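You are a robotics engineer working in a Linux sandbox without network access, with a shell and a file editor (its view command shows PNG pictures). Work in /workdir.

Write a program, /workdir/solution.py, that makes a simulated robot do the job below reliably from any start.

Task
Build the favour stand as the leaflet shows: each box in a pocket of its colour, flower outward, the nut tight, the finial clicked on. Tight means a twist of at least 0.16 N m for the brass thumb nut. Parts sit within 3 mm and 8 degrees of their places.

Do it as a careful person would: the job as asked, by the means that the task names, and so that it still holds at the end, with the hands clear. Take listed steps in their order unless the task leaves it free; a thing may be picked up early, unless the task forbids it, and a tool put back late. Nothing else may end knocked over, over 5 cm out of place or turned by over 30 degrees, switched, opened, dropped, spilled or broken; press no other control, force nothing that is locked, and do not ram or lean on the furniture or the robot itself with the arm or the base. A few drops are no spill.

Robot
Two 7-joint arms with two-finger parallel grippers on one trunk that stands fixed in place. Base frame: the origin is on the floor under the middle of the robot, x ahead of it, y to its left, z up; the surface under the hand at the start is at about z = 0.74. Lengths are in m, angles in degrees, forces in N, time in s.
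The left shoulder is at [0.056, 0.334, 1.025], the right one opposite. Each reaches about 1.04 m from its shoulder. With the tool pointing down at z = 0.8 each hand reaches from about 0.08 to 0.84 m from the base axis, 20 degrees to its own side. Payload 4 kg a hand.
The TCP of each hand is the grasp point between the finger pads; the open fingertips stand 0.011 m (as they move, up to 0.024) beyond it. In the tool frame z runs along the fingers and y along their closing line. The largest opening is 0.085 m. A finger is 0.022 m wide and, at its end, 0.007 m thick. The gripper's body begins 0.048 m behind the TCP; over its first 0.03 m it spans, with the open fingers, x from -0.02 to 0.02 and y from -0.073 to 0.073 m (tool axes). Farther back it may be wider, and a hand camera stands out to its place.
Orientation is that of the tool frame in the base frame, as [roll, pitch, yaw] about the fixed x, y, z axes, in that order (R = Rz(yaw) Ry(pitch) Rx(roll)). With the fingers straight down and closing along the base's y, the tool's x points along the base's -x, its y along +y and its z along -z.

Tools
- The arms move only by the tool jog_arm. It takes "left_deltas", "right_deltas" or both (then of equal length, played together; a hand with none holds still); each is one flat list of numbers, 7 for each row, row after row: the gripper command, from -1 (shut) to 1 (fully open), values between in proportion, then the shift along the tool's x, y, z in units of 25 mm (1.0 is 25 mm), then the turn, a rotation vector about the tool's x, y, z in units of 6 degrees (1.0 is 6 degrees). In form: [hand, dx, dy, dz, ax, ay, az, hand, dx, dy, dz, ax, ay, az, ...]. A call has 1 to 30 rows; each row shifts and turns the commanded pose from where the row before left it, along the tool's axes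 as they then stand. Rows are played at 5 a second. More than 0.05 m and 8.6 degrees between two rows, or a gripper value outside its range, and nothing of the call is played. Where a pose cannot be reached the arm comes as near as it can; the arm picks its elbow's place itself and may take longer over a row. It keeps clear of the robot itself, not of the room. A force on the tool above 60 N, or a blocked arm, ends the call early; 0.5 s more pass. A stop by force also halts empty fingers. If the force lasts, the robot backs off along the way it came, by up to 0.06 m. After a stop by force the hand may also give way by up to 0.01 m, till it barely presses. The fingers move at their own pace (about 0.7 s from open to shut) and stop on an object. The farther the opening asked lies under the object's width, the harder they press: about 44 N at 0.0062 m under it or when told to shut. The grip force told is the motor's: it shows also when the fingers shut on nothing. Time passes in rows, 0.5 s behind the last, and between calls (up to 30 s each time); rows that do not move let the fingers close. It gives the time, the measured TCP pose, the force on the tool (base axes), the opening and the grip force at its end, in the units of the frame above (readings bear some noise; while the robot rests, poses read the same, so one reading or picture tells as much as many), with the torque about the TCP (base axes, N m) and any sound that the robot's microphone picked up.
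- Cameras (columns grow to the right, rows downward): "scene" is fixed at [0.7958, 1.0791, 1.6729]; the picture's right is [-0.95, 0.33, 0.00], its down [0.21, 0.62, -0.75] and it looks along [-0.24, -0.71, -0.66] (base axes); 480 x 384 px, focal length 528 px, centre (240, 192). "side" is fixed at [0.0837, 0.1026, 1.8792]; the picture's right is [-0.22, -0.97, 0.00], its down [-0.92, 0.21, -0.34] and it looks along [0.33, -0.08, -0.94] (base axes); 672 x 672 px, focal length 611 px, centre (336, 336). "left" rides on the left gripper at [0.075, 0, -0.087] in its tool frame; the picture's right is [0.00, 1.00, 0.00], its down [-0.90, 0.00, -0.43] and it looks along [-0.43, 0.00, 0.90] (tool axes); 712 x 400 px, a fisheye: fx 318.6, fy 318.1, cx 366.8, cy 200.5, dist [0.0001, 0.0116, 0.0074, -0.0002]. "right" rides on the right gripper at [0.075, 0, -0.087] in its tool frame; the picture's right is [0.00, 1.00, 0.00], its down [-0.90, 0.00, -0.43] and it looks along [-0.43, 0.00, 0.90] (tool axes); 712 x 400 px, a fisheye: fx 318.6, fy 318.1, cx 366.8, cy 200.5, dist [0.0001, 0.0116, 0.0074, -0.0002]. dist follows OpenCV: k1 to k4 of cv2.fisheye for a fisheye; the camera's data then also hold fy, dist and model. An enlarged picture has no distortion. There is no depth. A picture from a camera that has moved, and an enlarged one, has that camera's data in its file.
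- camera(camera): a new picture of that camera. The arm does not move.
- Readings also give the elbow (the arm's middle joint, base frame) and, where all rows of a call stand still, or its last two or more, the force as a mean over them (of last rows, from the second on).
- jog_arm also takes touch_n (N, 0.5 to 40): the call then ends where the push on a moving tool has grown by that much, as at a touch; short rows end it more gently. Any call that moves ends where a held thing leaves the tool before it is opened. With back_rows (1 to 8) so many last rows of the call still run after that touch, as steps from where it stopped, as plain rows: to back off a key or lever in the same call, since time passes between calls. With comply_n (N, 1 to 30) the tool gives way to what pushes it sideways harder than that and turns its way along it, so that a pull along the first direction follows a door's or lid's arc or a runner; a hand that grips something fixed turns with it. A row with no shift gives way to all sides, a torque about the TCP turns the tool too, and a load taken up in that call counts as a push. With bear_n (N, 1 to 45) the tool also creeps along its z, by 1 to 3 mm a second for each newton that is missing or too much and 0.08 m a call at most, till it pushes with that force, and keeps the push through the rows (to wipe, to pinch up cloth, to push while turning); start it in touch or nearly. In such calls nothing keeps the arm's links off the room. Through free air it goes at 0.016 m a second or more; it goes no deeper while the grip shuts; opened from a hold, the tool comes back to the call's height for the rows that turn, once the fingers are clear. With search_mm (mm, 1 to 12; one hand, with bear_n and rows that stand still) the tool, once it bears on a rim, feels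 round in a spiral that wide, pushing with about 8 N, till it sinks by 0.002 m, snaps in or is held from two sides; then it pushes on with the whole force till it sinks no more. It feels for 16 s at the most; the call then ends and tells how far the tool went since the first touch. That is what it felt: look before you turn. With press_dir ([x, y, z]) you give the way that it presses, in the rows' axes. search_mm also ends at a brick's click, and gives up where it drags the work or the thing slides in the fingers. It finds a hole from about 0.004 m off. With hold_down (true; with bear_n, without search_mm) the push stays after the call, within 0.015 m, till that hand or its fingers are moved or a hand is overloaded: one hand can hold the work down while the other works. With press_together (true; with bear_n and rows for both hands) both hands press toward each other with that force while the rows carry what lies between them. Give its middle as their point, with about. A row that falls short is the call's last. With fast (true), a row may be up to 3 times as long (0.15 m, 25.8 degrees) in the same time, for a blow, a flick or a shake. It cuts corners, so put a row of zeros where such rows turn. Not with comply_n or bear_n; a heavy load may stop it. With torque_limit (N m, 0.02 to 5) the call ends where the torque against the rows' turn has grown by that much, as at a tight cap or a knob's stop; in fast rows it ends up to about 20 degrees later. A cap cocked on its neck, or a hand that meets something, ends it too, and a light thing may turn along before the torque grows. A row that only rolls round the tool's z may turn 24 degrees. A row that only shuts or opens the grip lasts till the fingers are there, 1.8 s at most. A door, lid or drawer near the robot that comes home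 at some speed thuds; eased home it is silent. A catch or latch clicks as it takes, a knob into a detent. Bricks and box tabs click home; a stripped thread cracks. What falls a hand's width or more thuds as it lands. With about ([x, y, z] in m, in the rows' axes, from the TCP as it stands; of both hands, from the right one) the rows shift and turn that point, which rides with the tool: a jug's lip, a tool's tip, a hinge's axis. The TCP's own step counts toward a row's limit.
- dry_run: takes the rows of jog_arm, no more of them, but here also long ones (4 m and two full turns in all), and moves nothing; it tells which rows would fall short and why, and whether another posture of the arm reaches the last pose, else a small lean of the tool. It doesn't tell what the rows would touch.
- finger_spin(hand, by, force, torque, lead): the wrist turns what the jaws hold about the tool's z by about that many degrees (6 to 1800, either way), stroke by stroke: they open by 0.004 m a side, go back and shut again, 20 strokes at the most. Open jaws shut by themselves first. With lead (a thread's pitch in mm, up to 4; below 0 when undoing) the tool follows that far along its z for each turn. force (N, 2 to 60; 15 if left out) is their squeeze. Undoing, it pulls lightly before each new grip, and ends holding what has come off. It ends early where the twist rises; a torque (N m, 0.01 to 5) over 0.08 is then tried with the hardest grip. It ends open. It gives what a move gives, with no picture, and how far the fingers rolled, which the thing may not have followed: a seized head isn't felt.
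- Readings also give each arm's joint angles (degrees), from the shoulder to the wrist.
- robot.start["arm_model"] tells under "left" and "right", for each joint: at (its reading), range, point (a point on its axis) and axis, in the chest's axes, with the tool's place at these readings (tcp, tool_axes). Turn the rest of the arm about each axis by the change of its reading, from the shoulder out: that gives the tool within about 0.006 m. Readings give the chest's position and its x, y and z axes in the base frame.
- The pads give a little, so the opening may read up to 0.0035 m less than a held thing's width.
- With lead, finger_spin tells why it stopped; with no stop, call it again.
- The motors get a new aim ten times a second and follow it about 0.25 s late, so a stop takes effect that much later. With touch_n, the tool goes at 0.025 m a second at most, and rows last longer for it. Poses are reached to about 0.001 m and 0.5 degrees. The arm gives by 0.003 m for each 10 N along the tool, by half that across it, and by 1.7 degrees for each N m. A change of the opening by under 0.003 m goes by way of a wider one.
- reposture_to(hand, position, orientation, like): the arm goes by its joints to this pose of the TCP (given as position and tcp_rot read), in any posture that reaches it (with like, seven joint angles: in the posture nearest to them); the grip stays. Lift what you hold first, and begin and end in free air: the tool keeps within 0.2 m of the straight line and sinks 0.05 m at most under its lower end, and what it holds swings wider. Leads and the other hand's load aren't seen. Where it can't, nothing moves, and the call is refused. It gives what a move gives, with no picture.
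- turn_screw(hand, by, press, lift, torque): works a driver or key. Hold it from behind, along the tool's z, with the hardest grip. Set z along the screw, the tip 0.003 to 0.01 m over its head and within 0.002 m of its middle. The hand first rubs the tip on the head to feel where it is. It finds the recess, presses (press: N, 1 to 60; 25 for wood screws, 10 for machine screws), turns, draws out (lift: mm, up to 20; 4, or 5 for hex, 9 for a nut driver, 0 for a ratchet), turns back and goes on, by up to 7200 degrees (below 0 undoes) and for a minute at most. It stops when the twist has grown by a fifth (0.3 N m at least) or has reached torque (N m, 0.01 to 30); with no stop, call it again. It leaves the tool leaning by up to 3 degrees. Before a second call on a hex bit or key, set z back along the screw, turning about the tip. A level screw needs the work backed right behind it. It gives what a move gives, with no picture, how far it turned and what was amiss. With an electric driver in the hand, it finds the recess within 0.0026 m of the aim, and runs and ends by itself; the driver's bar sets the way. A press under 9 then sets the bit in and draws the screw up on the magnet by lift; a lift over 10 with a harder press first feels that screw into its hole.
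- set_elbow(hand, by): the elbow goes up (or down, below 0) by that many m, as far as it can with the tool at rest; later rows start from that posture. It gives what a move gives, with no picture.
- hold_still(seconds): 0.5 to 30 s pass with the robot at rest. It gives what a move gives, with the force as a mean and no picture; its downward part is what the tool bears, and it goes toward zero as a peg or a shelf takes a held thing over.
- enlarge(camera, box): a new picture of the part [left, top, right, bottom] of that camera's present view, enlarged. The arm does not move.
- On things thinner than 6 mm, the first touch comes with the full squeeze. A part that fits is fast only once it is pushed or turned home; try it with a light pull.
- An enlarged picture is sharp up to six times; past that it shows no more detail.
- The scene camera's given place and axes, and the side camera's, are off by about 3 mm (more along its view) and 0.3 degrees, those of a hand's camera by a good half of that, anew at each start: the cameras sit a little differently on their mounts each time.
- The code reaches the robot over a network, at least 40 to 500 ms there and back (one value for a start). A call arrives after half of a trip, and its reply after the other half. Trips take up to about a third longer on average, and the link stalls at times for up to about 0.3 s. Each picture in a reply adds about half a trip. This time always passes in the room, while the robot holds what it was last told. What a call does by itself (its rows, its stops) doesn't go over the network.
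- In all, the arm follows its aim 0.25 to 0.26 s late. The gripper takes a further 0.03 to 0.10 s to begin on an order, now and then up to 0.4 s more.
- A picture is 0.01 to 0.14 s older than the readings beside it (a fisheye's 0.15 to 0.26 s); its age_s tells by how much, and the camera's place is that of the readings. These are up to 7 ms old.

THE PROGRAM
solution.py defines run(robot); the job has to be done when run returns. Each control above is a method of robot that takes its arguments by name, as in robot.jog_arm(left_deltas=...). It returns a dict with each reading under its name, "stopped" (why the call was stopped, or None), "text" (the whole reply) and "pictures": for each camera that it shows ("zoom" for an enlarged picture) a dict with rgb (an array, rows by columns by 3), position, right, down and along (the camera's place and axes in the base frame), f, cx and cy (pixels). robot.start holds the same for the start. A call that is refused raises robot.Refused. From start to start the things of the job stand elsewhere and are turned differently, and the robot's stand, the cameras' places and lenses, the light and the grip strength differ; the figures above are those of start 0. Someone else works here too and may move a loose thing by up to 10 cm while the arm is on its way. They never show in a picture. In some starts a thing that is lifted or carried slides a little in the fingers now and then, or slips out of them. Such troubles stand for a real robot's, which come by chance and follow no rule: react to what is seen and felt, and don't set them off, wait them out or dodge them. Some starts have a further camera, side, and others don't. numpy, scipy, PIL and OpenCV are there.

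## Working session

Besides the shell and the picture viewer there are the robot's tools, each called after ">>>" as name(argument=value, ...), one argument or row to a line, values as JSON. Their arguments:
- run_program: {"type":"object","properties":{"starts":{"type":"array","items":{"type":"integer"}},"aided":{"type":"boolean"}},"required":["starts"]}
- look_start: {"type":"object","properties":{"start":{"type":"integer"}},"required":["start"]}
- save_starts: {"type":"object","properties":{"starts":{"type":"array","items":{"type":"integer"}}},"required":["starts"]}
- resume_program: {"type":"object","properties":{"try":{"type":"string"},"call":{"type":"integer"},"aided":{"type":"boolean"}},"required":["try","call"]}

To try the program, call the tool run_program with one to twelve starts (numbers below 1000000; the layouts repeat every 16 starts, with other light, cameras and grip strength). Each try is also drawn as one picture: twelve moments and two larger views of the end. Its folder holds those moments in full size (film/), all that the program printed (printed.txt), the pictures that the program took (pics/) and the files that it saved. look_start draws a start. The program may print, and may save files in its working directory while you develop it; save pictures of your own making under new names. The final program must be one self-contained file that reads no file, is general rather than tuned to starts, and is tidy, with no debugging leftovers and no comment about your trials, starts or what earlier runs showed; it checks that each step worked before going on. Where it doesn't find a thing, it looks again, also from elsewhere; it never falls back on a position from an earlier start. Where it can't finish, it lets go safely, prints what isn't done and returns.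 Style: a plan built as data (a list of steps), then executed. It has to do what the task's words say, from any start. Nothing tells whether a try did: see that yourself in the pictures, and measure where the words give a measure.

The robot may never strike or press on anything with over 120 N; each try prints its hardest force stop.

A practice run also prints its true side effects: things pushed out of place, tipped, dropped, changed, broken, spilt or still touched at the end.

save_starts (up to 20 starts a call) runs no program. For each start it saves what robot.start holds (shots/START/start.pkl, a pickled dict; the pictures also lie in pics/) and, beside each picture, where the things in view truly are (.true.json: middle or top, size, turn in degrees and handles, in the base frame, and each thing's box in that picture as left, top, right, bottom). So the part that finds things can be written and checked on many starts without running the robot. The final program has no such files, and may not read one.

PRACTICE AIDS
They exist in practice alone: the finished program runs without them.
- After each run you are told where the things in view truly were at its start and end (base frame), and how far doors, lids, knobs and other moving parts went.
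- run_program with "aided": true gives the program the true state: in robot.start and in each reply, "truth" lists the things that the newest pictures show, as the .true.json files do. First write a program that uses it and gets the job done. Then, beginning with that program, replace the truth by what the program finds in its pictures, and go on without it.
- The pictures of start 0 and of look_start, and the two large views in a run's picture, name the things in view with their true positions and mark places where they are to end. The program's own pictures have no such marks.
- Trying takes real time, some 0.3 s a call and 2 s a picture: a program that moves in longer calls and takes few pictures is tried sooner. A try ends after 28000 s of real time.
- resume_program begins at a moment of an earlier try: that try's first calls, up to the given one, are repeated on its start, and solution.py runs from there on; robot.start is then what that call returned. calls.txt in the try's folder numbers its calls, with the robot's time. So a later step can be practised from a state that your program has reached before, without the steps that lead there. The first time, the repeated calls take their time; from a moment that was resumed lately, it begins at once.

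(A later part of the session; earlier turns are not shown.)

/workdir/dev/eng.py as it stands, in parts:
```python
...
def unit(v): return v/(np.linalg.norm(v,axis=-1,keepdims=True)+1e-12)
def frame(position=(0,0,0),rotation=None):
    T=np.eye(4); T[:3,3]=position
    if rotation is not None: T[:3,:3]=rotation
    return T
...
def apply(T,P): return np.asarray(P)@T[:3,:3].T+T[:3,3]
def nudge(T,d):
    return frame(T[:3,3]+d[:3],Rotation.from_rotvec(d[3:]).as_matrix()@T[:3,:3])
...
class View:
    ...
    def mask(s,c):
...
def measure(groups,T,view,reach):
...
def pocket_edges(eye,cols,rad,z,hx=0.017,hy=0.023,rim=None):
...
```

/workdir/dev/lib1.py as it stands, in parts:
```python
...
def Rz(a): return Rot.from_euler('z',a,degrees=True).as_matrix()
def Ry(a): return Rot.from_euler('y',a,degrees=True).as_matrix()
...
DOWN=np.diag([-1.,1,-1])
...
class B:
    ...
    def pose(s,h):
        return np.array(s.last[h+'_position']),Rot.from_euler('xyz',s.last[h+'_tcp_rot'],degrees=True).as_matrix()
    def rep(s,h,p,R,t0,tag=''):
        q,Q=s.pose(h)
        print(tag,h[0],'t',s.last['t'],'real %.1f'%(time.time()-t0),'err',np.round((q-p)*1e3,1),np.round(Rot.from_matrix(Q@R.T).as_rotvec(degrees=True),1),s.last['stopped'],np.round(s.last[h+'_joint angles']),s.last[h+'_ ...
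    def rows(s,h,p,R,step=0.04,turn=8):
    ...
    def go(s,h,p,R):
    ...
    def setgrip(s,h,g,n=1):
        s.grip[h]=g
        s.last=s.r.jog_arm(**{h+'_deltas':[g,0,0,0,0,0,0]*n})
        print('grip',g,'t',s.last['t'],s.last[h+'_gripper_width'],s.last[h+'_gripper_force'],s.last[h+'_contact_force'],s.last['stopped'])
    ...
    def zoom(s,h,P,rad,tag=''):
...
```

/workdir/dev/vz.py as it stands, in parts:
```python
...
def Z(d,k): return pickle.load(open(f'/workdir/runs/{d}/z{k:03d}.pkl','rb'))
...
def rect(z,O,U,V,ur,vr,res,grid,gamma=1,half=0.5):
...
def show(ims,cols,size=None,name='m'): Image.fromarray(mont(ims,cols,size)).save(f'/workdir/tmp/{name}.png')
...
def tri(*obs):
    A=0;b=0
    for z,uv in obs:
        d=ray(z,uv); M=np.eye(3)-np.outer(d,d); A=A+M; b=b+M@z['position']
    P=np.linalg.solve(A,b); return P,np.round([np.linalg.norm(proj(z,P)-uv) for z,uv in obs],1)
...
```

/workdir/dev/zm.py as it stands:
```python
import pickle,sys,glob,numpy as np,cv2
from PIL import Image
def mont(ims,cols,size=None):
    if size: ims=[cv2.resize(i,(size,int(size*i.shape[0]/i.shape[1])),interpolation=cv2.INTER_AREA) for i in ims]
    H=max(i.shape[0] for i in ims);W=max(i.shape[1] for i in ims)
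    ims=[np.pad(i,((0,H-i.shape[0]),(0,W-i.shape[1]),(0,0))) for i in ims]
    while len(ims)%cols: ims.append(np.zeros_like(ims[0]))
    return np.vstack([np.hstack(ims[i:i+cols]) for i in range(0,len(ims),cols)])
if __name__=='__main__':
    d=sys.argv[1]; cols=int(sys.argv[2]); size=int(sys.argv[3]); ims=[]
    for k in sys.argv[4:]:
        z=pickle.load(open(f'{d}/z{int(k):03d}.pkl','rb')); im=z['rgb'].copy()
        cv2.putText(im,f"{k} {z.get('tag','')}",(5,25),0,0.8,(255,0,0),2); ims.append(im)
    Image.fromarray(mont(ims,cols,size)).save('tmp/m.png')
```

```bash
cd /workdir; cat > tmp/a.py <<'E'
import sys; sys.path.insert(0,'dev')
from vz import *; from eng import *
d='004_start0'; T,M=pickle.load(open('tmp/cal0.pkl','rb'))
def ZC(k):
    z=Z(d,k); P=View(z,[0,0],M).pose; return dict(z,position=P[:3,3],right=P[:3,0],down=P[:3,1],along=P[:3,2])
def side(z,P,ur,vr,res,grid):
    e=z['position']-P; e[2]=0; e=unit(e); print('elev',np.degrees(np.arcsin(unit(z['position']-np.array([P[0],P[1],-np.mean(vr)]))[2])))
    return rect(z,[P[0],P[1],0],np.cross([0,0,1],e),[0,0,-1],ur,vr,res,grid)
ims=[side(ZC(7),T[:3,3],(-0.012,0.012),(-0.936,-0.89),0.00007,0.002)]
# tier
V=[View(Z(d,k),[0.04,0],M) for k in (13,14,15)]; Tt=frame([0.56,-0.28,0.748]); g=np.array([0.055])
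for reach in [0.006,0.004,0.002,0.001,0.001,0.001]:
    A=[];B=[]
    for v in V:
        X,N,r,e,tag=measure(pocket_edges(apply(np.linalg.inv(Tt),v.eye),['pink']*4,g[0],0.008,rim=[(0,0),(0.0015,0.0035)]),Tt,v,reach)
        L=apply(np.linalg.inv(Tt),X); ang=np.round(np.arctan2(L[:,1],L[:,0])/np.pi*2)*np.pi/2
        er=np.c_[np.cos(ang),np.sin(ang),0*ang]@Tt[:3,:3].T
        A.append(np.c_[N,np.cross(X-Tt[:3,3],N),(N*er).sum(1)]);B.append(r)
    A=np.vstack(A);B=np.concatenate(B); w=1/(1+(B/(0.3*reach))**2)
    x=np.linalg.solve(A.T@(A*w[:,None]),A.T@(B*w)); Tt=nudge(Tt,x[:6]); g+=x[6:]
print('tier',Tt[:3,3],Rotation.from_matrix(Tt[:3,:3]).as_euler('xyz',degrees=True),g,np.std(B))
ims.append(rect(ZC(13),[*Tt[:2,3],0.774],[0,1,0],[1,0,0],(-0.02,0.02),(-0.02,0.02),0.00007,0.002))
def cen(k,c):
    z=ZC(k); m=View(z,[0.04,0]).mask(c)>0.5; n,l,st,ce=cv2.connectedComponentsWithStats(m.astype(np.uint8)); i=1+np.argmin(np.linalg.norm(ce[1:]-356,axis=1)+1e4*(st[1:,4]<5000)); return z,ce[i]+0.5
Pn,e=tri(*[cen(k,'brass') for k in (16,17,18)]); print('nut',Pn,e)
Pf,e=tri(*[cen(k,'pink') for k in (19,20,21)]); print('finial',Pf,e)
ims.append(rect(ZC(16),[*Pn[:2],0.758],[0,1,0],[1,0,0],(-0.02,0.02),(-0.02,0.02),0.00007,0.002))
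ims.append(side(ZC(17),Pn,(-0.02,0.02),(-0.78,-0.73),0.00008,0.002))
ims.append(side(ZC(20),Pf,(-0.02,0.02),(-0.785,-0.728),0.00009,0.002))
ims.append(rect(ZC(27),[0.354,-0.361,0.788],[0,1,0],[1,0,0],(-0.02,0.02),(-0.02,0.02),0.00007,0.002))
show(ims,3)
E
python3 tmp/a.py
```

```text
elev 25.757985225537603
tier [ 0.56   -0.2798  0.7458] [0.0114 0.1227 0.0919] [0.0559] 0.00031800744688786925
nut [ 0.5476 -0.43    0.7554] [7.6 2.  7.9]
finial [ 0.4625 -0.5256  0.7542] [11.2  2.9  8.8]
elev 40.23996347758191
elev 41.58133912411867
```

View /workdir/tmp/m.png

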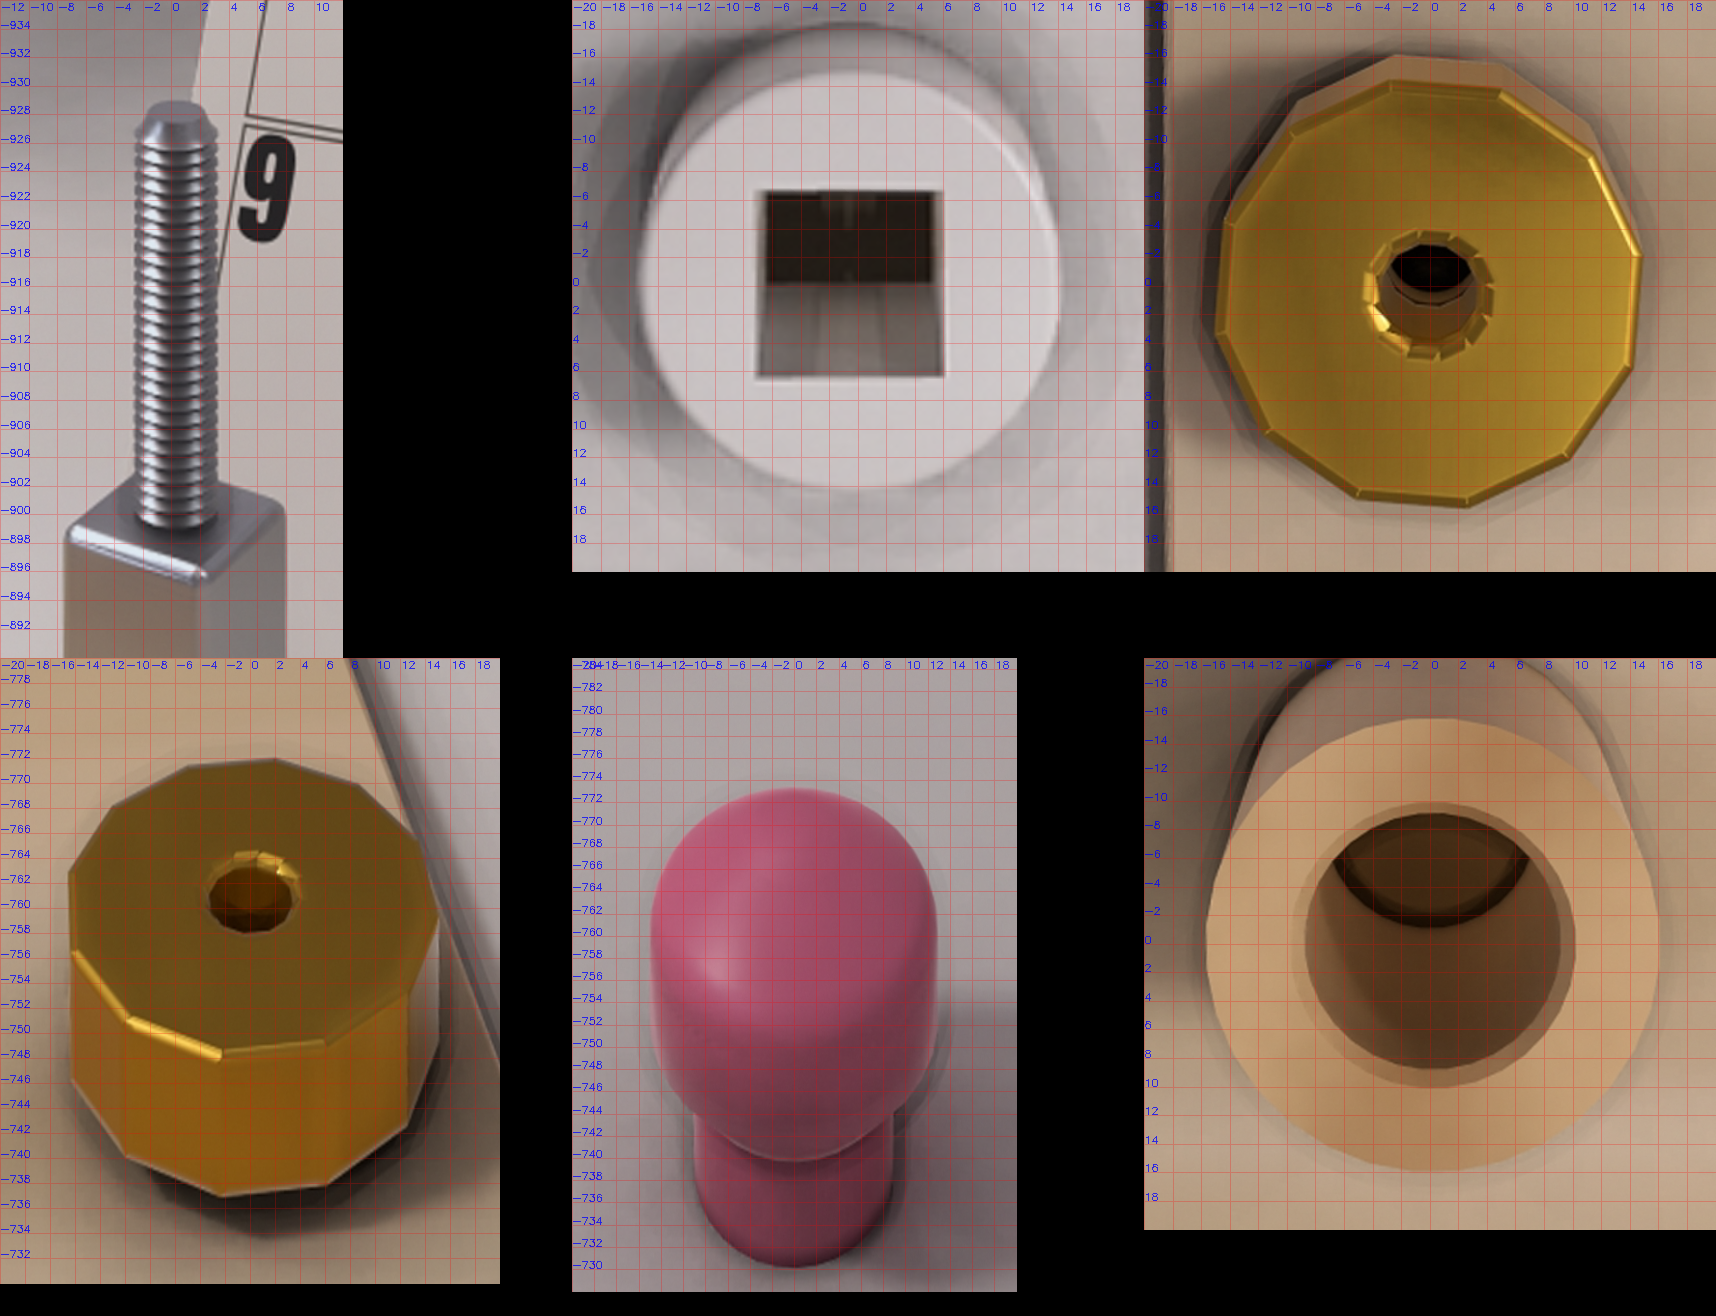

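```bash
cd /workdir; cat >> dev/lib1.py <<'E'
def tipz(w): return 0.024-0.057*(1-np.sqrt(1-((w/2-0.0055)/0.057)**2))
def gv(w): return float(np.clip(w/0.0425-1,-1,1))
def mv(b,h,p,R,step=0.02,still=2,**kw):
    p=np.array(p,float); rows=b.rows(h,p,R,step)+[[b.grip[h],0,0,0,0,0,0]]*still; t0=time.time()
    b.last=b.r.jog_arm(**{h+'_deltas':[float(x) for r in rows for x in r]},**kw); b.rep(h,p,R,t0,'mv')
    extra={k:v for k,v in b.last.items() if not k.startswith(('left_','right_','chest')) and k not in('text','t','stopped','pictures','truth','arm_model') and 'joints allow' not in k}
    if extra: print('   ',extra)
def tool(P,yaw,tilt,depth):
    R=Rz(yaw)@DOWN@Ry(tilt); return np.array(P)-R[:,2]*depth,R
UP=np.array([0,0,1.])
E
cat dev/lib1.py > solution.py; cat >> solution.py <<'E'
def run(robot):
    b=B(robot); h='right'
    b.go('left',[0.35,0.45,1.05],Rz(20)@DOWN)
    C=np.array([0.602,-0.0208,0.762])
    # box
    p,R=tool([0.419,0.054,0.748+0.012],46-90,0,tipz(0.046))
    b.go(h,p+UP*0.08,R); b.setgrip(h,gv(0.062)); b.zoom(h,[0.419,0.054,0.77],0.06,'pre')
    mv(b,h,p,R,touch_n=5); mv(b,h,p,R); b.setgrip(h,gv(0.043)); mv(b,h,p+UP*0.08,R); b.zoom(h,p+UP*0.087,0.05,'held')
    a=178; P=C+0.103*np.array([np.cos(np.radians(a)),np.sin(np.radians(a)),0])
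    p,R=tool(P+UP*0.012,a+180,0,tipz(0.046))
    b.go(h,p+UP*0.06,R); b.zoom(h,p+UP*0.05,0.07,'hover'); mv(b,h,p+UP*0.012,R); mv(b,h,p+UP*0.012,R); b.zoom(h,P+UP*0.03,0.05,'near')
    mv(b,h,p-UP*0.004,R,step=0.002,touch_n=3); b.setgrip(h,gv(0.058)); mv(b,h,p+UP*0.1,R); b.zoom(h,P+UP*0.02,0.06,'placed')
    b.go(h,[0.5,-0.25,0.98],DOWN)
    # pillar
    for name,P,top,yaw,tilt,seat,w in (('pillar',[0.766,-0.37,0.74],0.075,-180,41,0.762,0.032),('tier',[0.56,-0.2798,0.748],0.026,-180,35,0.837,0.03),('collar',[0.354,-0.361,0.748],0.04,-270,41,0.863,0.032)):
        g=top-0.010 if name!='tier' else 0.018
        depth=tipz(w)-(0.012 if name!='tier' else 0.003)
        p,R=tool(np.array(P)+UP*g,yaw,tilt,depth)
        b.go(h,p+UP*0.12,R); b.setgrip(h,gv(0.052)); b.zoom(h,np.array(P)+UP*top,0.06,'pre '+name)
        mv(b,h,p+UP*0.03,R); mv(b,h,p,R,touch_n=5); b.setgrip(h,-1); mv(b,h,[p[0],p[1],0.96+g],R); b.zoom(h,[P[0],P[1],0.96+top],0.05,'held '+name)
        y2=-182 if name=='tier' else -150
        p,R=tool([C[0],C[1],seat+g],y2,tilt,depth)
        if not b.go(h,p+UP*(0.95-seat),R): return
        mv(b,h,p+UP*(0.94-seat),R); b.zoom(h,[C[0],C[1],0.94+top],0.05,'hover '+name)
        z=0.94
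        while z>seat:
            z=max(z-0.02,seat-0.003); mv(b,h,p+UP*(z-seat),R,step=0.004,touch_n=5)
            if b.last['stopped']: break
        b.zoom(h,[C[0],C[1],seat+top],0.05,'down '+name)
        b.setgrip(h,gv(0.055)); p=b.pose(h)[0]; mv(b,h,p-R[:,2]*0.03+UP*0.02,R); mv(b,h,p-R[:,2]*0.05+UP*0.1,R); b.zoom(h,[C[0],C[1],seat],0.14,'after '+name)
        b.go(h,[0.55,-0.25,1.0],R)
E
```

```text
(no output)
```

>>> run_program(
  starts=[0],
)

```text
start 0: the program ran to its end; ended at 161 s after 86 calls; force stops 0; side effects: none; picture: runs/007_start0/film.png
truly, at the start (base frame, m): favour stand base middle [0.602, -0.021, 0.838], turned 88.0 degrees; upper tier middle [0.56, -0.28, 0.761], turned -90.0 degrees; long pillar middle [0.766, -0.37, 0.777], turned -177.0 degrees; short collar middle [0.354, -0.361, 0.768], turned -151.0 degrees; small blue favour box middle [0.501, 0.352, 0.771], turned 40.0 degrees; small mint favour box middle [0.326, 0.378, 0.769], turned 69.0 degrees; small blue favour box middle [0.496, 0.456, 0.767], turned 71.0 degrees; small mint favour box middle [0.496, 0.198, 0.771], turned 66.0 degrees; small blue favour box middle [0.346, 0.279, 0.771], turned -34.0 degrees; small mint favour box middle [0.426, 0.459, 0.767], turned -123.0 degrees; small blue favour box middle [0.745, 0.276, 0.763], turned -27.0 degrees; small mint favour box middle [0.621, 0.486, 0.763], turned -6.0 degrees; small pink favour box middle [0.337, 0.143, 0.771], turned 140.0 degrees; small pink favour box middle [0.419, 0.054, 0.771], turned 46.0 degrees; small pink favour box middle [0.312, -0.195, 0.767], turned -80.0 degrees; small pink favour box middle [0.584, -0.531, 0.763], turned -135.0 degrees
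truly, at the end (base frame, m): favour stand base middle [0.602, -0.021, 0.838], turned 88.0 degrees; upper tier middle [0.602, -0.02, 0.85], turned -92.0 degrees; long pillar middle [0.602, -0.022, 0.799], turned -147.0 degrees; short collar middle [0.602, -0.02, 0.883], turned -32.0 degrees; small blue favour box middle [0.501, 0.352, 0.771], turned 40.0 degrees; small mint favour box middle [0.326, 0.378, 0.769], turned 69.0 degrees; small blue favour box middle [0.496, 0.456, 0.767], turned 71.0 degrees; small mint favour box middle [0.496, 0.198, 0.771], turned 66.0 degrees; small blue favour box middle [0.346, 0.279, 0.771], turned -34.0 degrees; small mint favour box middle [0.426, 0.459, 0.767], turned -123.0 degrees; small blue favour box middle [0.745, 0.276, 0.763], turned -27.0 degrees; small mint favour box middle [0.621, 0.486, 0.763], turned -6.0 degrees; small pink favour box middle [0.337, 0.143, 0.771], turned 140.0 degrees; small pink favour box middle [0.499, -0.016, 0.785], turned 88.0 degrees; small pink favour box middle [0.312, -0.195, 0.767], turned -80.0 degrees; small pink favour box middle [0.584, -0.531, 0.763], turned -135.0 degrees
116. -125.  -32.  115.] [-0.4, -0.2, 0.0] 0.055
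go [   8.   28.  -32.  123. -133.  -73.   19.] r t 123.3 real 3.5 err [-0.1 -0.3  0.5] [-0.  -0.  -0.1] None [   9.   28.  -29.  122. -133.  -72.   20.] [0.8, 1.0, 0.4] 0.055
grip 0.22352941176470575 t 124.6 0.0517 0.0 [-0.9, 0.2, -0.1] None
zoom 15 pre collar
mv r t 126.8 real 1.3 err [ 0.3 -1.  -1.1] [-0.  -0.  -0.1] None [  13.   42.  -25.  126. -123.  -63.    4.] [0.8, 0.5, 1.0] 0.0517
mv r t 129.0 real 1.7 err [-0.3  1.   0.2] [-0.1  0.1  0.3] None [  15.   47.  -23.  126. -119.  -60.    0.] [-0.2, 0.7, 1.2] 0.0517
grip -1 t 130.2 0.0318 43.8 [0.1, 0.3, -0.3] None
mv r t 133.5 real 3.0 err [-0.6  0.1  0.1] [ 0.1 -0.1 -0. ] None [   6.   18.  -31.  116. -140.  -82.   33.] [0.7, 0.7, -0.5] 0.0318
zoom 16 held collar
go [   6.   26.  -33.  104. -128.  -18.  133.] r t 139.9 real 6.6 err [ 0.7 -0.2  0.1] [-0.1 -0.  -0.1] None [   4.   28.  -36.  103. -123.  -20.  130.] [-0.9, -0.3, -0.1] 0.0318
mv r t 141.1 real 1.3 err [-1.3  0.7 -0.5] [-0.   0.1 -0.1] None [   6.   28.  -33.  105. -121.  -18.  127.] [0.0, -0.6, -0.4] 0.0318
zoom 17 hover collar
mv r t 143.3 real 2.1 err [ 1.1 -0.9  0.7] [-0.1  0.  -0.2] None [  10.   29.  -28.  106. -116.  -14.  122.] [0.0, -1.2, 0.3] 0.0318
mv r t 145.5 real 2.3 err [ 0.8  0.1 -0.3] [ 0.4 -0.1  0.5] None [  17.   29.  -17.  108. -108.   -7.  112.] [-0.3, 0.2, -0.2] 0.0318
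mv r t 147.6 real 1.7 err [-1.4 -0.5 -0. ] [-0. -0. -0.] None [  32.   30.    3.  110. -109.    2.  108.] [0.0, -0.3, 0.8] 0.0318
mv r t 149.6 real 2.5 err [-0.5  0.3  3.4] [-0. -0. -0.] stopped in row 7 (right hand): the force on the tool changed by as much as was asked; the commanded pose now lies on the row's line, as far along as the tool got [  41.   32.   16.  111. -113.    9.  110.] [0.2, -0.6, 1.1] 0.0318
    {'stopped in row 7 (right hand)': "the force on the tool changed by as much as was asked; the commanded pose now lies on the row's line, as far along as the tool got"}
zoom 18 down collar
grip 0.2941176470588234 t 150.8 0.0558 0.0 [-0.5, 0.3, -0.2] None
mv r t 152.5 real 1.4 err [ 0.1 -0.1  0.7] [-0. -0. -0.] None [  16.   26.  -18.  111. -106.   -8.  110.] [0.1, -0.6, -0.4] 0.0558
mv r t 154.5 real 1.3 err [ 0.2  1.6 -0.2] [-0. -0. -0.] None [  -6.   22.  -48.  104. -133.  -26.  139.] [-0.3, 1.0, -0.7] 0.0558
zoom 19 after collar
go [-48.  16. -53. 120. -26.  15.  52.] r t 161.0 real 2.9 err [ 0.  -0.2  0.3] [ 0.1 -0.1  0.2] None [-45.  17. -50. 119. -27.  15.  54.] [-0.2, 0.8, -0.1] 0.0558
```

```bash
cd /workdir; cat > dev/pp.sh <<'E'
#!/bin/bash
cut -c1-${W:-260} ${1:-$(ls -d /workdir/runs/*|tail -1)}/printed.txt | sed 's/  */ /g; s/\. / /g; s/real [0-9.]* //'
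E
chmod +x dev/pp.sh; dev/pp.sh | grep -v '^zoom' | head -60
```

```text
go [-98 17 -94 104 17 78 160.] l t 3.0 err [-0.6 -0.2 0.1] [-0.1 -0 -0.2] None [-92 25 -95 103 25 80 152.] [-0.1, 0.9, 0.3] 0.0851
go [ 34 41 -22 85 17 57 75.] r t 6.9 err [-0.3 0 0.1] [ 0.1 -0.1 0.2] None [ 34 42 -21 85 17 57 76.] [-0.5, 0.6, 0.2] 0.0851
grip 0.45882352941176463 t 8.0 0.0625 0.1 [-0.3, 0.8, 0.6] None
mv r t 12.4 err [ 0.2 -0.3 -0 ] [-0.1 0.1 -0.2] None [ 36 48 -19 88 20 47 74.] [0.3, -0.6, -0.7] 0.0625
mv r t 13.6 err [ 0.2 -0.3 0.1] [-0.1 0.1 -0.2] None [ 36 48 -19 88 20 47 74.] [0.8, 0.5, -0.4] 0.0625
grip 0.011764705882352677 t 14.6 0.0451 10.5 [-0.2, -0.3, 0.1] None
mv r t 16.4 err [-1.1 1 0.2] [ 0 -0.1 0.4] None [ 34 42 -22 85 17 57 76.] [-0.7, 0.3, 0.3] 0.0451
go [ 23 43 -22 83 17 58 129.] r t 20.1 err [-0.2 0.6 -0.2] [ 0.2 0.2 -0.3] None [ 22 44 -23 82 18 58 129.] [0.4, -0.4, -0.8] 0.0451
mv r t 22.0 err [ 0.2 -0.8 0.8] [-0.1 -0.2 0.3] None [ 24 47 -20 85 19 51 128.] [-0.7, -0.8, -0.3] 0.0451
mv r t 23.2 err [ 0.2 -0.8 -0.1] [-0 -0.2 0.3] None [ 24 47 -20 85 19 51 128.] [0.1, 0.0, -0.2] 0.0451
mv r t 25.7 err [-0.2 1.5 4 ] [-0 -0.2 -0.3] stopped in row 8 (right hand): the force on the tool changed by as much as was asked; the commanded pose now lies on the row's line, as far along as the tool got [ 24 48 -20 85 20 50 127.] [-
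 {'stopped in row 8 (right hand)': "the force on the tool changed by as much as was asked; the commanded pose now lies on the row's line, as far along as the tool got"}
grip 0.3647058823529412 t 26.7 0.0578 0.0 [0.4, -0.1, 0.7] None
mv r t 28.9 err [ 0.4 -1.2 -0.4] [ 0.1 0.2 -0.2] None [ 22 41 -23 79 17 63 130.] [0.4, 0.1, 0.2] 0.0578
go [-12 25 -32 91 14 68 157.] r t 31.4 err [-0.1 0.2 0.1] [ 0.1 -0 -0.3] None [-12 26 -32 90 14 68 156.] [0.2, -0.7, 0.2] 0.0578
go [-15 37 -16 92 30 12 -22.] r t 41.1 err [ 0 0.2 -0.1] [-0.1 0.1 -0.2] None [-13 38 -14 91 26 12 -18.] [-0.3, -0.8, 0.6] 0.0578
grip 0.22352941176470575 t 42.1 0.0516 0.1 [0.8, -0.8, 0.3] None
mv r t 44.3 err [-0.3 0 0.1] [-0.1 -0 0.4] None [ -8 46 -4 96 26 -2 -20.] [0.3, -0.4, -0.1] 0.0516
mv r t 46.6 err [ 0 -0.3 0.3] [-0.1 0 -0.2] None [ -5 49 -1 96 24 -6 -20.] [0.9, -0.3, 0.1] 0.0516
grip -1 t 48.3 0.0322 43.5 [1.2, -0.8, 0.1] None
mv r t 51.5 err [-1 0.5 -2 ] [-0 -0.1 -0.1] None [-20 32 -24 84 25 26 -15.] [-0.8, 0.3, 0.1] 0.0322
go [ 12 22 -24 101 29 20 -25.] r t 54.1 err [-0.2 0.2 -0 ] [-0 0.1 -0.2] None [ 12 22 -24 100 29 20 -25.] [-0.4, -0.2, -1.1] 0.0322
mv r t 55.3 err [-0.1 0.5 -0.6] [-0.1 0.1 0.3] None [ 12 23 -23 101 30 18 -26.] [-0.4, -0.6, -0.5] 0.0322
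mv r t 57.5 err [ 1 -0.8 -0.1] [ 0 -0 -0.2] None [ 16 24 -19 103 32 15 -29.] [0.6, -0.3, -0.9] 0.0322
mv r t 59.5 err [ 0.4 -0.7 0.6] [ 0 -0 -0.2] None [ 19 25 -15 105 34 11 -31.] [0.1, 0.3, -1.2] 0.0322
mv r t 61.8 err [-1.1 0.2 -0 ] [ 0 -0 0.3] None [ 22 27 -10 107 35 7 -33.] [0.3, -0.7, -0.2] 0.0322
mv r t 64.0 err [-0.5 0.4 0.3] [ 0 -0.1 -0.2] None [ 27 28 -4 109 35 3 -34.] [0.9, 0.0, 0.4] 0.0322
mv r t 66.2 err [ 0.5 -0.3 0.1] [0.1 0 0.4] None [ 29 30 -0 110 35 -1 -34.] [-0.1, -0.3, 0.2] 0.0322
mv r t 68.4 err [-0.1 -0.2 0.5] [ 0.1 -0 -0.1] None [ 33 32 5 111 34 -6 -34.] [0.0, 0.2, -0.7] 0.0322
mv r t 70.8 err [ 0.1 0.8 -1 ] [-0.2 -0 0.1] None [ 36 35 9 112 32 -9 -34.] [-1.2, 0.2, -0.1] 0.0322
mv r t 72.8 err [0.2 0.1 0.4] [ 0.1 -0.3 -0.2] None [ 38 38 12 113 30 -13 -33.] [-0.3, -0.7, -0.3] 0.0322
mv r t 75.0 err [-0.1 -0.6 2.5] [ 0.2 -0 -0.2] stopped in row 8 (right hand): the force on the tool changed by as much as was asked; the commanded pose now lies on the row's line, as far along as the tool got [ 38 40 13 113 28 -16 -32.] [0
 {'stopped in row 8 (right hand)': "the force on the tool changed by as much as was asked; the commanded pose now lies on the row's line, as far along as the tool got"}
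grip 0.2941176470588234 t 76.2 0.0555 0.1 [-0.2, 0.7, -0.2] None
mv r t 77.8 err [ 0.7 -0.8 -1 ] [ 0.2 -0 -0.2] None [ 36 33 10 116 30 -11 -32.] [-0.6, 0.3, 0.3] 0.0555
mv r t 79.8 err [0.1 1.7 0.9] [-0.2 -0 0.3] None [ 20 21 -13 111 32 8 -30.] [0.7, -0.7, -0.3] 0.0555
go [-54 19 -63 120 -6 14 34.] r t 84.1 err [-0.1 0.1 0.2] [-0.1 0.3 0.1] None [-52 20 -60 118 -4 14 33.] [0.6, -0.1, 0.7] 0.0555
go [-19 24 -37 127 -83 -20 79.] r t 88.8 err [-0 0.1 -0.1] [ 0.1 -0.2 0.3] None [-17 24 -33 127 -80 -19 76.] [-0.1, -0.3, -0.3] 0.0555
grip 0.22352941176470575 t 90.2 0.053 0.2 [-0.1, 0.1, 0.8] None
mv r t 92.4 err [ 0.5 -0.4 0.3] [ 0.1 -0.1 -0.2] None [-19 42 -39 130 -50 -36 50.] [-0.5, -0.7, 0.3] 0.053
mv r t 94.6 err [-0.7 0.5 1 ] [-0.3 0.1 -0.1] None [-19 48 -39 131 -46 -42 48.] [0.5, -0.4, -0.1] 0.053
grip -1 t 95.8 0.0298 43.8 [-1.2, -0.6, 2.3] None
mv r t 98.9 err [ 0.7 -0.3 -0.4] [ 0.1 -0 -0.1] None [ -32 17 -50 119 -122 -25 118.] [0.1, 0.7, -2.0] 0.0298
go [ 24 31 -28 91 -124 -49 99.] r t 102.4 err [-0.1 0.3 -0.4] [0.1 0.1 0.1] None [ 23 32 -30 91 -123 -50 98.] [-0.4, -0.8, -1.4] 0.0298
mv r t 103.6 err [-0 -0.2 0.6] [0.1 0.1 0.1] None [ 23 33 -29 91 -122 -49 97.] [-0.6, 0.1, -2.1] 0.0298
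mv r t 106.0 err [-0.2 -0.8 0.5] [-0.1 -0.4 0 ] None [ 24 34 -28 94 -119 -46 93.] [-0.3, 0.9, -2.6] 0.0298
mv r t 108.3 err [ 0.3 -0.1 -0.1] [ 0.1 0.1 -0 ] None [ 24 35 -27 95 -117 -45 90.] [-0.4, 0.1, -1.2] 0.0298
mv r t 109.4 err [-0.7 0.3 17.9] [ 0.1 0.1 -0 ] stopped in row 3 (right hand): the force on the tool changed by as much as was asked; the commanded pose now lies on the row's line, as far along as the tool got [ 25 36 -27 95 -116 -44 
 {'stopped in row 3 (right hand)': "the force on the tool changed by as much as was asked; the commanded pose now lies on the row's line, as far along as the tool got"}
grip 0.2941176470588234 t 110.8 0.055 0.2 [1.2, 0.3, 0.7] None
mv r t 112.5 err [0.4 0.9 0.4] [-0.3 0.1 -0 ] None [ 24 31 -30 93 -121 -50 95.] [0.5, -0.4, -0.8] 0.055
mv r t 114.5 err [-0.3 -0.9 -0.5] [ 0.2 -0.1 0 ] None [ 21 25 -36 85 -130 -60 106.] [0.0, -0.7, 0.0] 0.055
go [ -30 15 -55 117 -127 -32 116.] r t 117.7 err [-0.2 0.1 -0.2] [ 0.2 -0.1 0 ] None [ -29 17 -54 116 -125 -32 115.] [-0.4, -0.2, 0.0] 0.055
go [ 8 28 -32 123 -133 -73 19.] r t 123.3 err [-0.1 -0.3 0.5] [-0 -0 -0.1] None [ 9 28 -29 122 -133 -72 20.] [0.8, 1.0, 0.4] 0.055
grip 0.22352941176470575 t 124.6 0.0517 0.0 [-0.9, 0.2, -0.1] None
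mv r t 126.8 err [ 0.3 -1 -1.1] [-0 -0 -0.1] None [ 13 42 -25 126 -123 -63 4.] [0.8, 0.5, 1.0] 0.0517
mv r t 129.0 err [-0.3 1 0.2] [-0.1 0.1 0.3] None [ 15 47 -23 126 -119 -60 0.] [-0.2, 0.7, 1.2] 0.0517
grip -1 t 130.2 0.0318 43.8 [0.1, 0.3, -0.3] None
mv r t 133.5 err [-0.6 0.1 0.1] [ 0.1 -0.1 -0 ] None [ 6 18 -31 116 -140 -82 33.] [0.7, 0.7, -0.5] 0.0318
go [ 6 26 -33 104 -128 -18 133.] r t 139.9 err [ 0.7 -0.2 0.1] [-0.1 -0 -0.1] None [ 4 28 -36 103 -123 -20 130.] [-0.9, -0.3, -0.1] 0.0318
```

```bash
cd /workdir; W=500 dev/pp.sh | grep 'stopped in row' | grep mv | sed 's/stopped.*got//'; python3 dev/zm.py runs/007_start0 5 390 0 1 2 3 4 5 7 8 9 10 12 13 17 18 19; tail -3 runs/007_start0/calls.txt
```

```text
mv r t 25.7 err [-0.2 1.5 4 ] [-0 -0.2 -0.3]  [ 24 48 -20 85 20 50 127.] [-0.6, 0.4, 1.0] 0.0451
mv r t 75.0 err [-0.1 -0.6 2.5] [ 0.2 -0 -0.2]  [ 38 40 13 113 28 -16 -32.] [0.0, 0.0, 0.9] 0.0322
mv r t 109.4 err [-0.7 0.3 17.9] [ 0.1 0.1 -0 ]  [ 25 36 -27 95 -116 -44 90.] [-0.1, 0.1, -1.8] 0.0298
mv r t 149.6 err [-0.5 0.3 3.4] [-0 -0 -0.]  [ 41 32 16 111 -113 9 110.] [0.2, -0.6, 1.1] 0.0318
84 154.5 s jog_arm
85 154.6 s enlarge
86 161.0 s reposture_to
```

View /workdir/tmp/m.png

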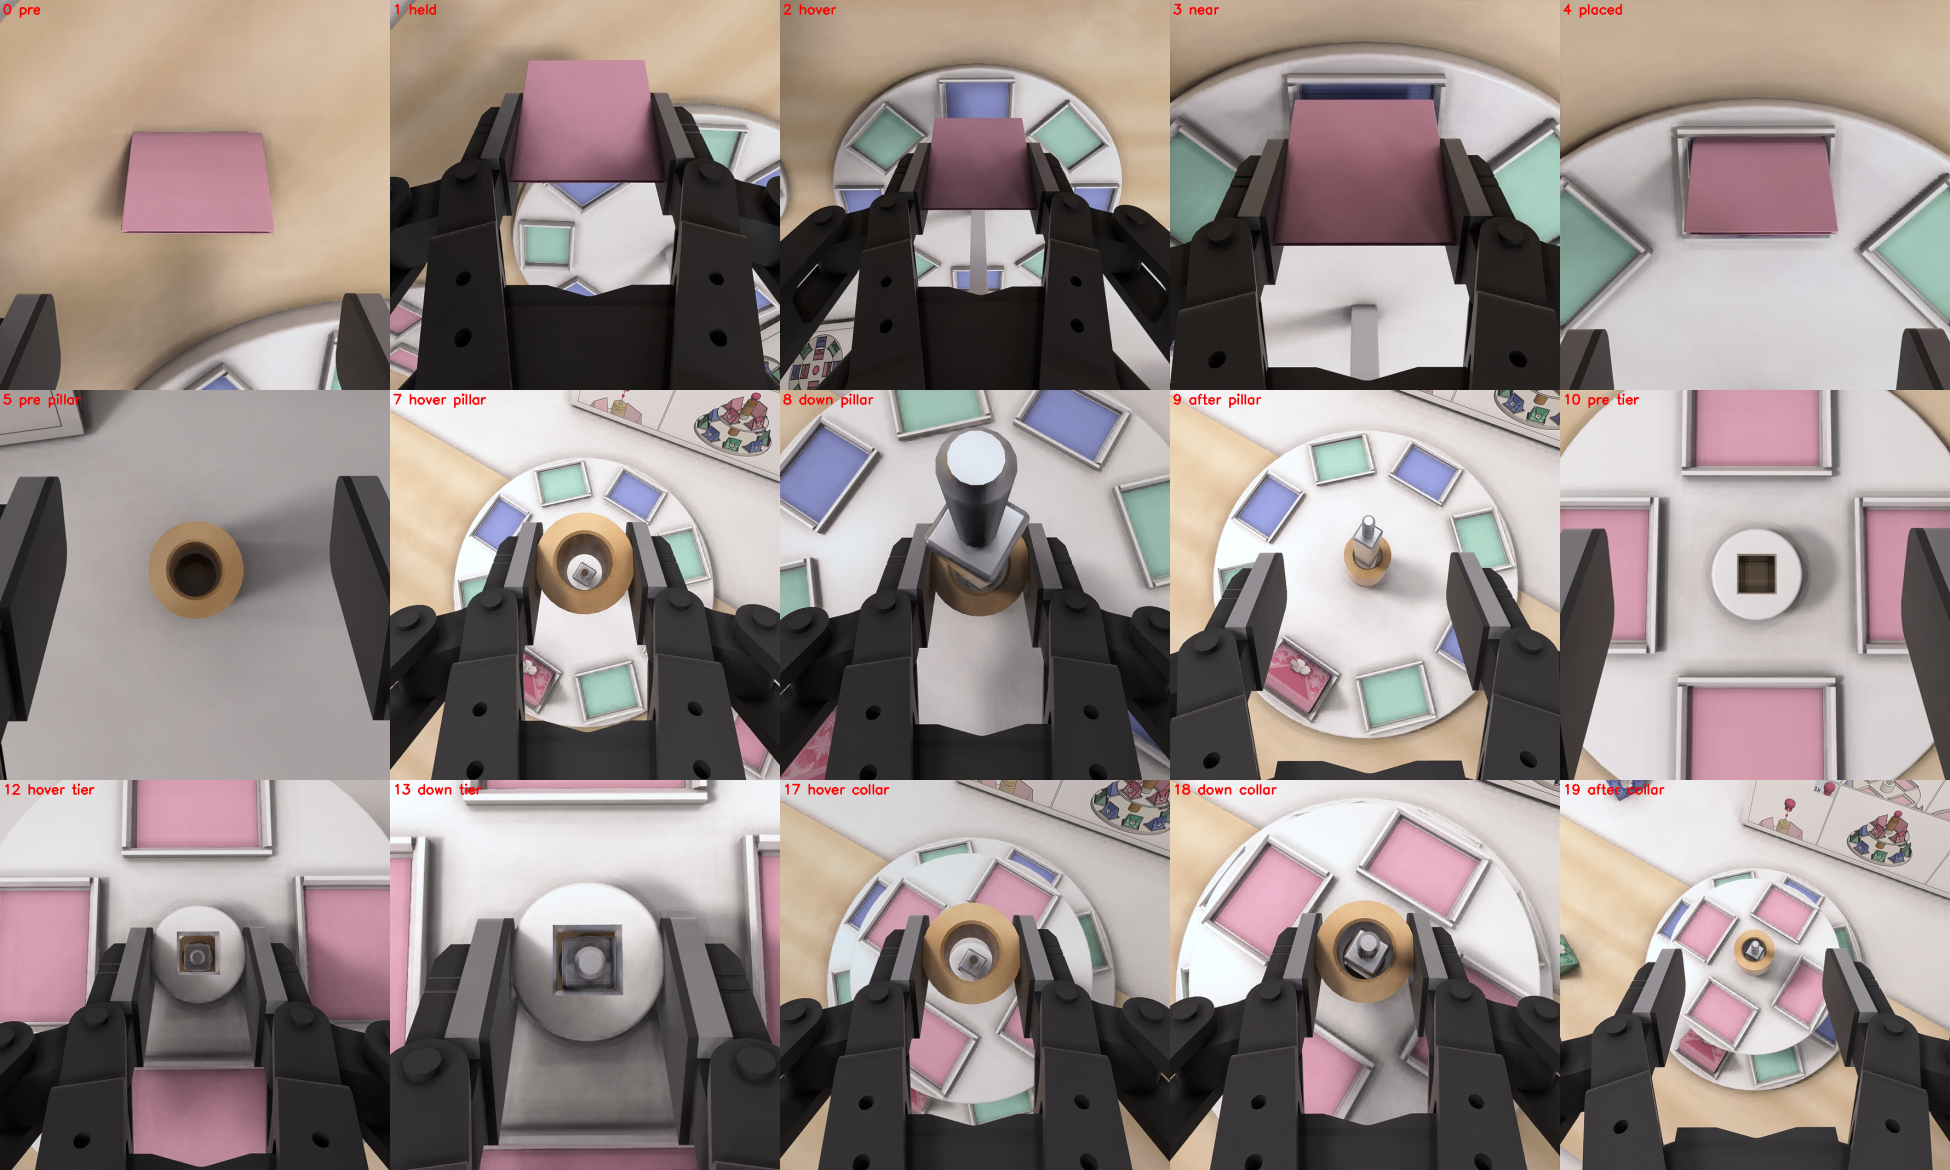

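```bash
cd /workdir; cat >> dev/lib1.py <<'E'
def call(b,name,h='right',**kw):
    t0=time.time(); b.last=getattr(b.r,name)(**kw); L=b.last
    extra={k:v for k,v in L.items() if not k.startswith(('left_','right_','chest')) and k not in('text','t','pictures','truth','arm_model')}
    print(name,{k:v for k,v in kw.items() if 'deltas' not in k and k!='hand'},'t',L['t'],'real %.0f'%(time.time()-t0),L[h+'_position'],L[h+'_tcp_rot'],'F',L[h+'_contact_force'],'T',L[h+'_ft_torque'],L[h+'_gripper_width'],'q7',L[h+'_joint angles'][6],extra)
    return L
E
cat dev/lib1.py > solution.py; cat >> solution.py <<'E'
def run(robot):
    b=B(robot); h='right'
    C=np.array([0.602,-0.0208,0.762])
    depth=tipz(0.029)
    p,R=tool([0.5476,-0.430,0.750],-90,0,depth)
    b.go(h,p+UP*0.06,R); b.setgrip(h,gv(0.05)); b.zoom(h,[0.5476,-0.43,0.755],0.05,'pre')
    mv(b,h,p,R,touch_n=5); b.setgrip(h,-1); mv(b,h,p+UP*0.2,R)
    p,R=tool([C[0],C[1],0.929+0.002],0,0,depth)
    b.go(h,p+UP*0.015,R); mv(b,h,p+UP*0.005,R); b.zoom(h,[C[0],C[1],0.94],0.04,'hover nut')
    mv(b,h,p-UP*0.03,R,step=0.002,touch_n=4); b.zoom(h,[C[0],C[1],0.93],0.04,'touch nut')
    call(b,'jog_arm',right_deltas=[-1,0,0,0,0,0,0]*4,bear_n=4)
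    call(b,'jog_arm',right_deltas=[-1,0,0,0,0,0,2]*15,bear_n=4,torque_limit=0.1)
    b.zoom(h,[C[0],C[1],0.93],0.04,'turned')
    for i in range(8):
        L=call(b,'finger_spin',hand=h,by=1800,lead=1,torque=0.22)
        if i==0: print(L['text'])
        b.zoom(h,[C[0],C[1],0.92],0.04,'spun')
        if L[h+'_position'][2]<0.905+depth+0.001 or L['stopped']: break
E
```

```text
(no output)
```

>>> resume_program(
  try="007_start0",
  call=86,
)

```text
start 0: the program ran to its end; ended at 371 s after 20 calls; force stops 0; side effects: none; picture: runs/008_start0/film.png
truly, at the start (base frame, m): favour stand base middle [0.602, -0.021, 0.838], turned 88.0 degrees; upper tier middle [0.56, -0.28, 0.761], turned -90.0 degrees; long pillar middle [0.766, -0.37, 0.777], turned -177.0 degrees; short collar middle [0.354, -0.361, 0.768], turned -151.0 degrees; small blue favour box middle [0.501, 0.352, 0.771], turned 40.0 degrees; small mint favour box middle [0.326, 0.378, 0.769], turned 69.0 degrees; small blue favour box middle [0.496, 0.456, 0.767], turned 71.0 degrees; small mint favour box middle [0.496, 0.198, 0.771], turned 66.0 degrees; small blue favour box middle [0.346, 0.279, 0.771], turned -34.0 degrees; small mint favour box middle [0.426, 0.459, 0.767], turned -123.0 degrees; small blue favour box middle [0.745, 0.276, 0.763], turned -27.0 degrees; small mint favour box middle [0.621, 0.486, 0.763], turned -6.0 degrees; small pink favour box middle [0.337, 0.143, 0.771], turned 140.0 degrees; small pink favour box middle [0.419, 0.054, 0.771], turned 46.0 degrees; small pink favour box middle [0.312, -0.195, 0.767], turned -80.0 degrees; small pink favour box middle [0.584, -0.531, 0.763], turned -135.0 degrees
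truly, at the end (base frame, m): favour stand base middle [0.603, -0.021, 0.838], turned 88.0 degrees; upper tier middle [0.602, -0.021, 0.85], turned -92.0 degrees; long pillar middle [0.602, -0.022, 0.799], turned -147.0 degrees; short collar middle [0.603, -0.021, 0.883], turned -32.0 degrees; small blue favour box middle [0.501, 0.352, 0.771], turned 40.0 degrees; small mint favour box middle [0.326, 0.378, 0.769], turned 70.0 degrees; small blue favour box middle [0.497, 0.457, 0.767], turned 72.0 degrees; small mint favour box middle [0.496, 0.198, 0.771], turned 66.0 degrees; small blue favour box middle [0.346, 0.279, 0.771], turned -34.0 degrees; small mint favour box middle [0.426, 0.459, 0.767], turned -123.0 degrees; small blue favour box middle [0.745, 0.276, 0.763], turned -27.0 degrees; small mint favour box middle [0.621, 0.486, 0.763], turned -6.0 degrees; small pink favour box middle [0.337, 0.143, 0.771], turned 140.0 degrees; small pink favour box middle [0.499, -0.016, 0.785], turned 88.0 degrees; small pink favour box middle [0.312, -0.195, 0.767], turned -80.0 degrees; small pink favour box middle [0.584, -0.531, 0.763], turned -135.0 degrees
row 14 (right hand): the force on the tool changed by as much as was asked; the commanded pose now lies on the row's line, as far along as the tool got [ 22.  50. -19.  51.  15.  81. 143.] [-2.7, 1.1, -0.1] 0.0294
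    {'stopped in row 14 (right hand)': "the force on the tool changed by as much as was asked; the commanded pose now lies on the row's line, as far along as the tool got"}
zoom 2 touch nut
jog_arm {'bear_n': 4} t 182.9 real 2 [0.6014, -0.0206, 0.9348] [-179.8, -0.3, -179.9] F [-5.0, -0.4, 3.5] T [-0.05, 0.11, -0.02] 0.0294 q7 142.8 {'stopped': None, "right joints allow a turn about the tool's z of": [350.0, -40.0]}
jog_arm {'bear_n': 4, 'torque_limit': 0.1} t 188.2 real 9 [0.6031, -0.0207, 0.9344] [-179.8, 0.0, -0.1] F [-2.2, -0.4, 5.6] T [0.02, 0.05, 0.01] 0.0294 q7 -22.7 {'stopped': None, "right joints allow a turn about the tool's z of": [170.0, -220.0]}
zoom 3 turned
finger_spin {'by': 1800, 'lead': 1, 'torque': 0.22} t 249.9 real 70 [0.603, -0.0207, 0.9323] [179.4, 0.2, -149.9] F [-0.1, -0.7, -0.5] T [0.01, 0.01, -0.03] 0.0441 q7 -165.7 {'stopped': None, 'fingers rolled': 870.0, 'strokes': 6}
t: 249.9
left_position: [0.3496, 0.4496, 1.0501]
left_tcp_rot: [-179.9, 0.0, -160.2]
left_contact_force: [0.5, 0.0, -0.1]
left_mean force: [0.04, -0.04, 0.08]
left_ft_torque: [0.03, 0.0, 0.02]
left_gripper_width: 0.0851
left_gripper_force: 0.0
left_joint angles: [-91.4, 24.8, -94.7, 102.7, 25.0, 80.4, 152.0]
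left_elbow: [0.0424, 0.5002, 1.4082]
right_position: [0.603, -0.0207, 0.9323]
right_tcp_rot: [179.4, 0.2, -149.9]
right_contact_force: [-0.1, -0.7, -0.5]
right_mean force: [0.11, -0.2, 0.09]
right_ft_torque: [0.01, 0.01, -0.03]
right_gripper_width: 0.0441
right_gripper_force: 0.1
right_joint angles: [42.1, 50.5, 32.8, 53.6, -25.6, 81.6, -165.7]
right_elbow: [0.3069, -0.1177, 1.2888]
chest position: [-0.0, 0.0001, 1.0248]
chest axes: [[1.0, 0.0, 0.0], [0.0, 1.0, 0.0], [0.0, 0.0, 1.0]]
fingers rolled: 870.0
strokes: 6
zoom 4 spun
finger_spin {'by': 1800, 'lead': 1, 'torque': 0.22} t 321.4 real 79 [0.602, -0.0211, 0.9302] [-179.3, 0.7, -140.1] F [0.1, -0.1, -0.4] T [0.0, -0.01, -0.02] 0.0441 q7 -157.4 {'stopped': None, 'fingers rolled': 890.0, 'strokes': 6}
zoom 5 spun
finger_spin {'by': 1800, 'lead': 1, 'torque': 0.22} t 370.8 real 58 [0.6022, -0.021, 0.9301] [-180.0, -1.0, 5.1] F [0.7, 1.0, 0.9] T [0.03, -0.02, 0.02] 0.0438 q7 -25.1 {'stopped': 'the twist at the wrist rose to the torque asked for', 'fingers rolled': 373.0, 'strokes': 5}
zoom 6 spun
```

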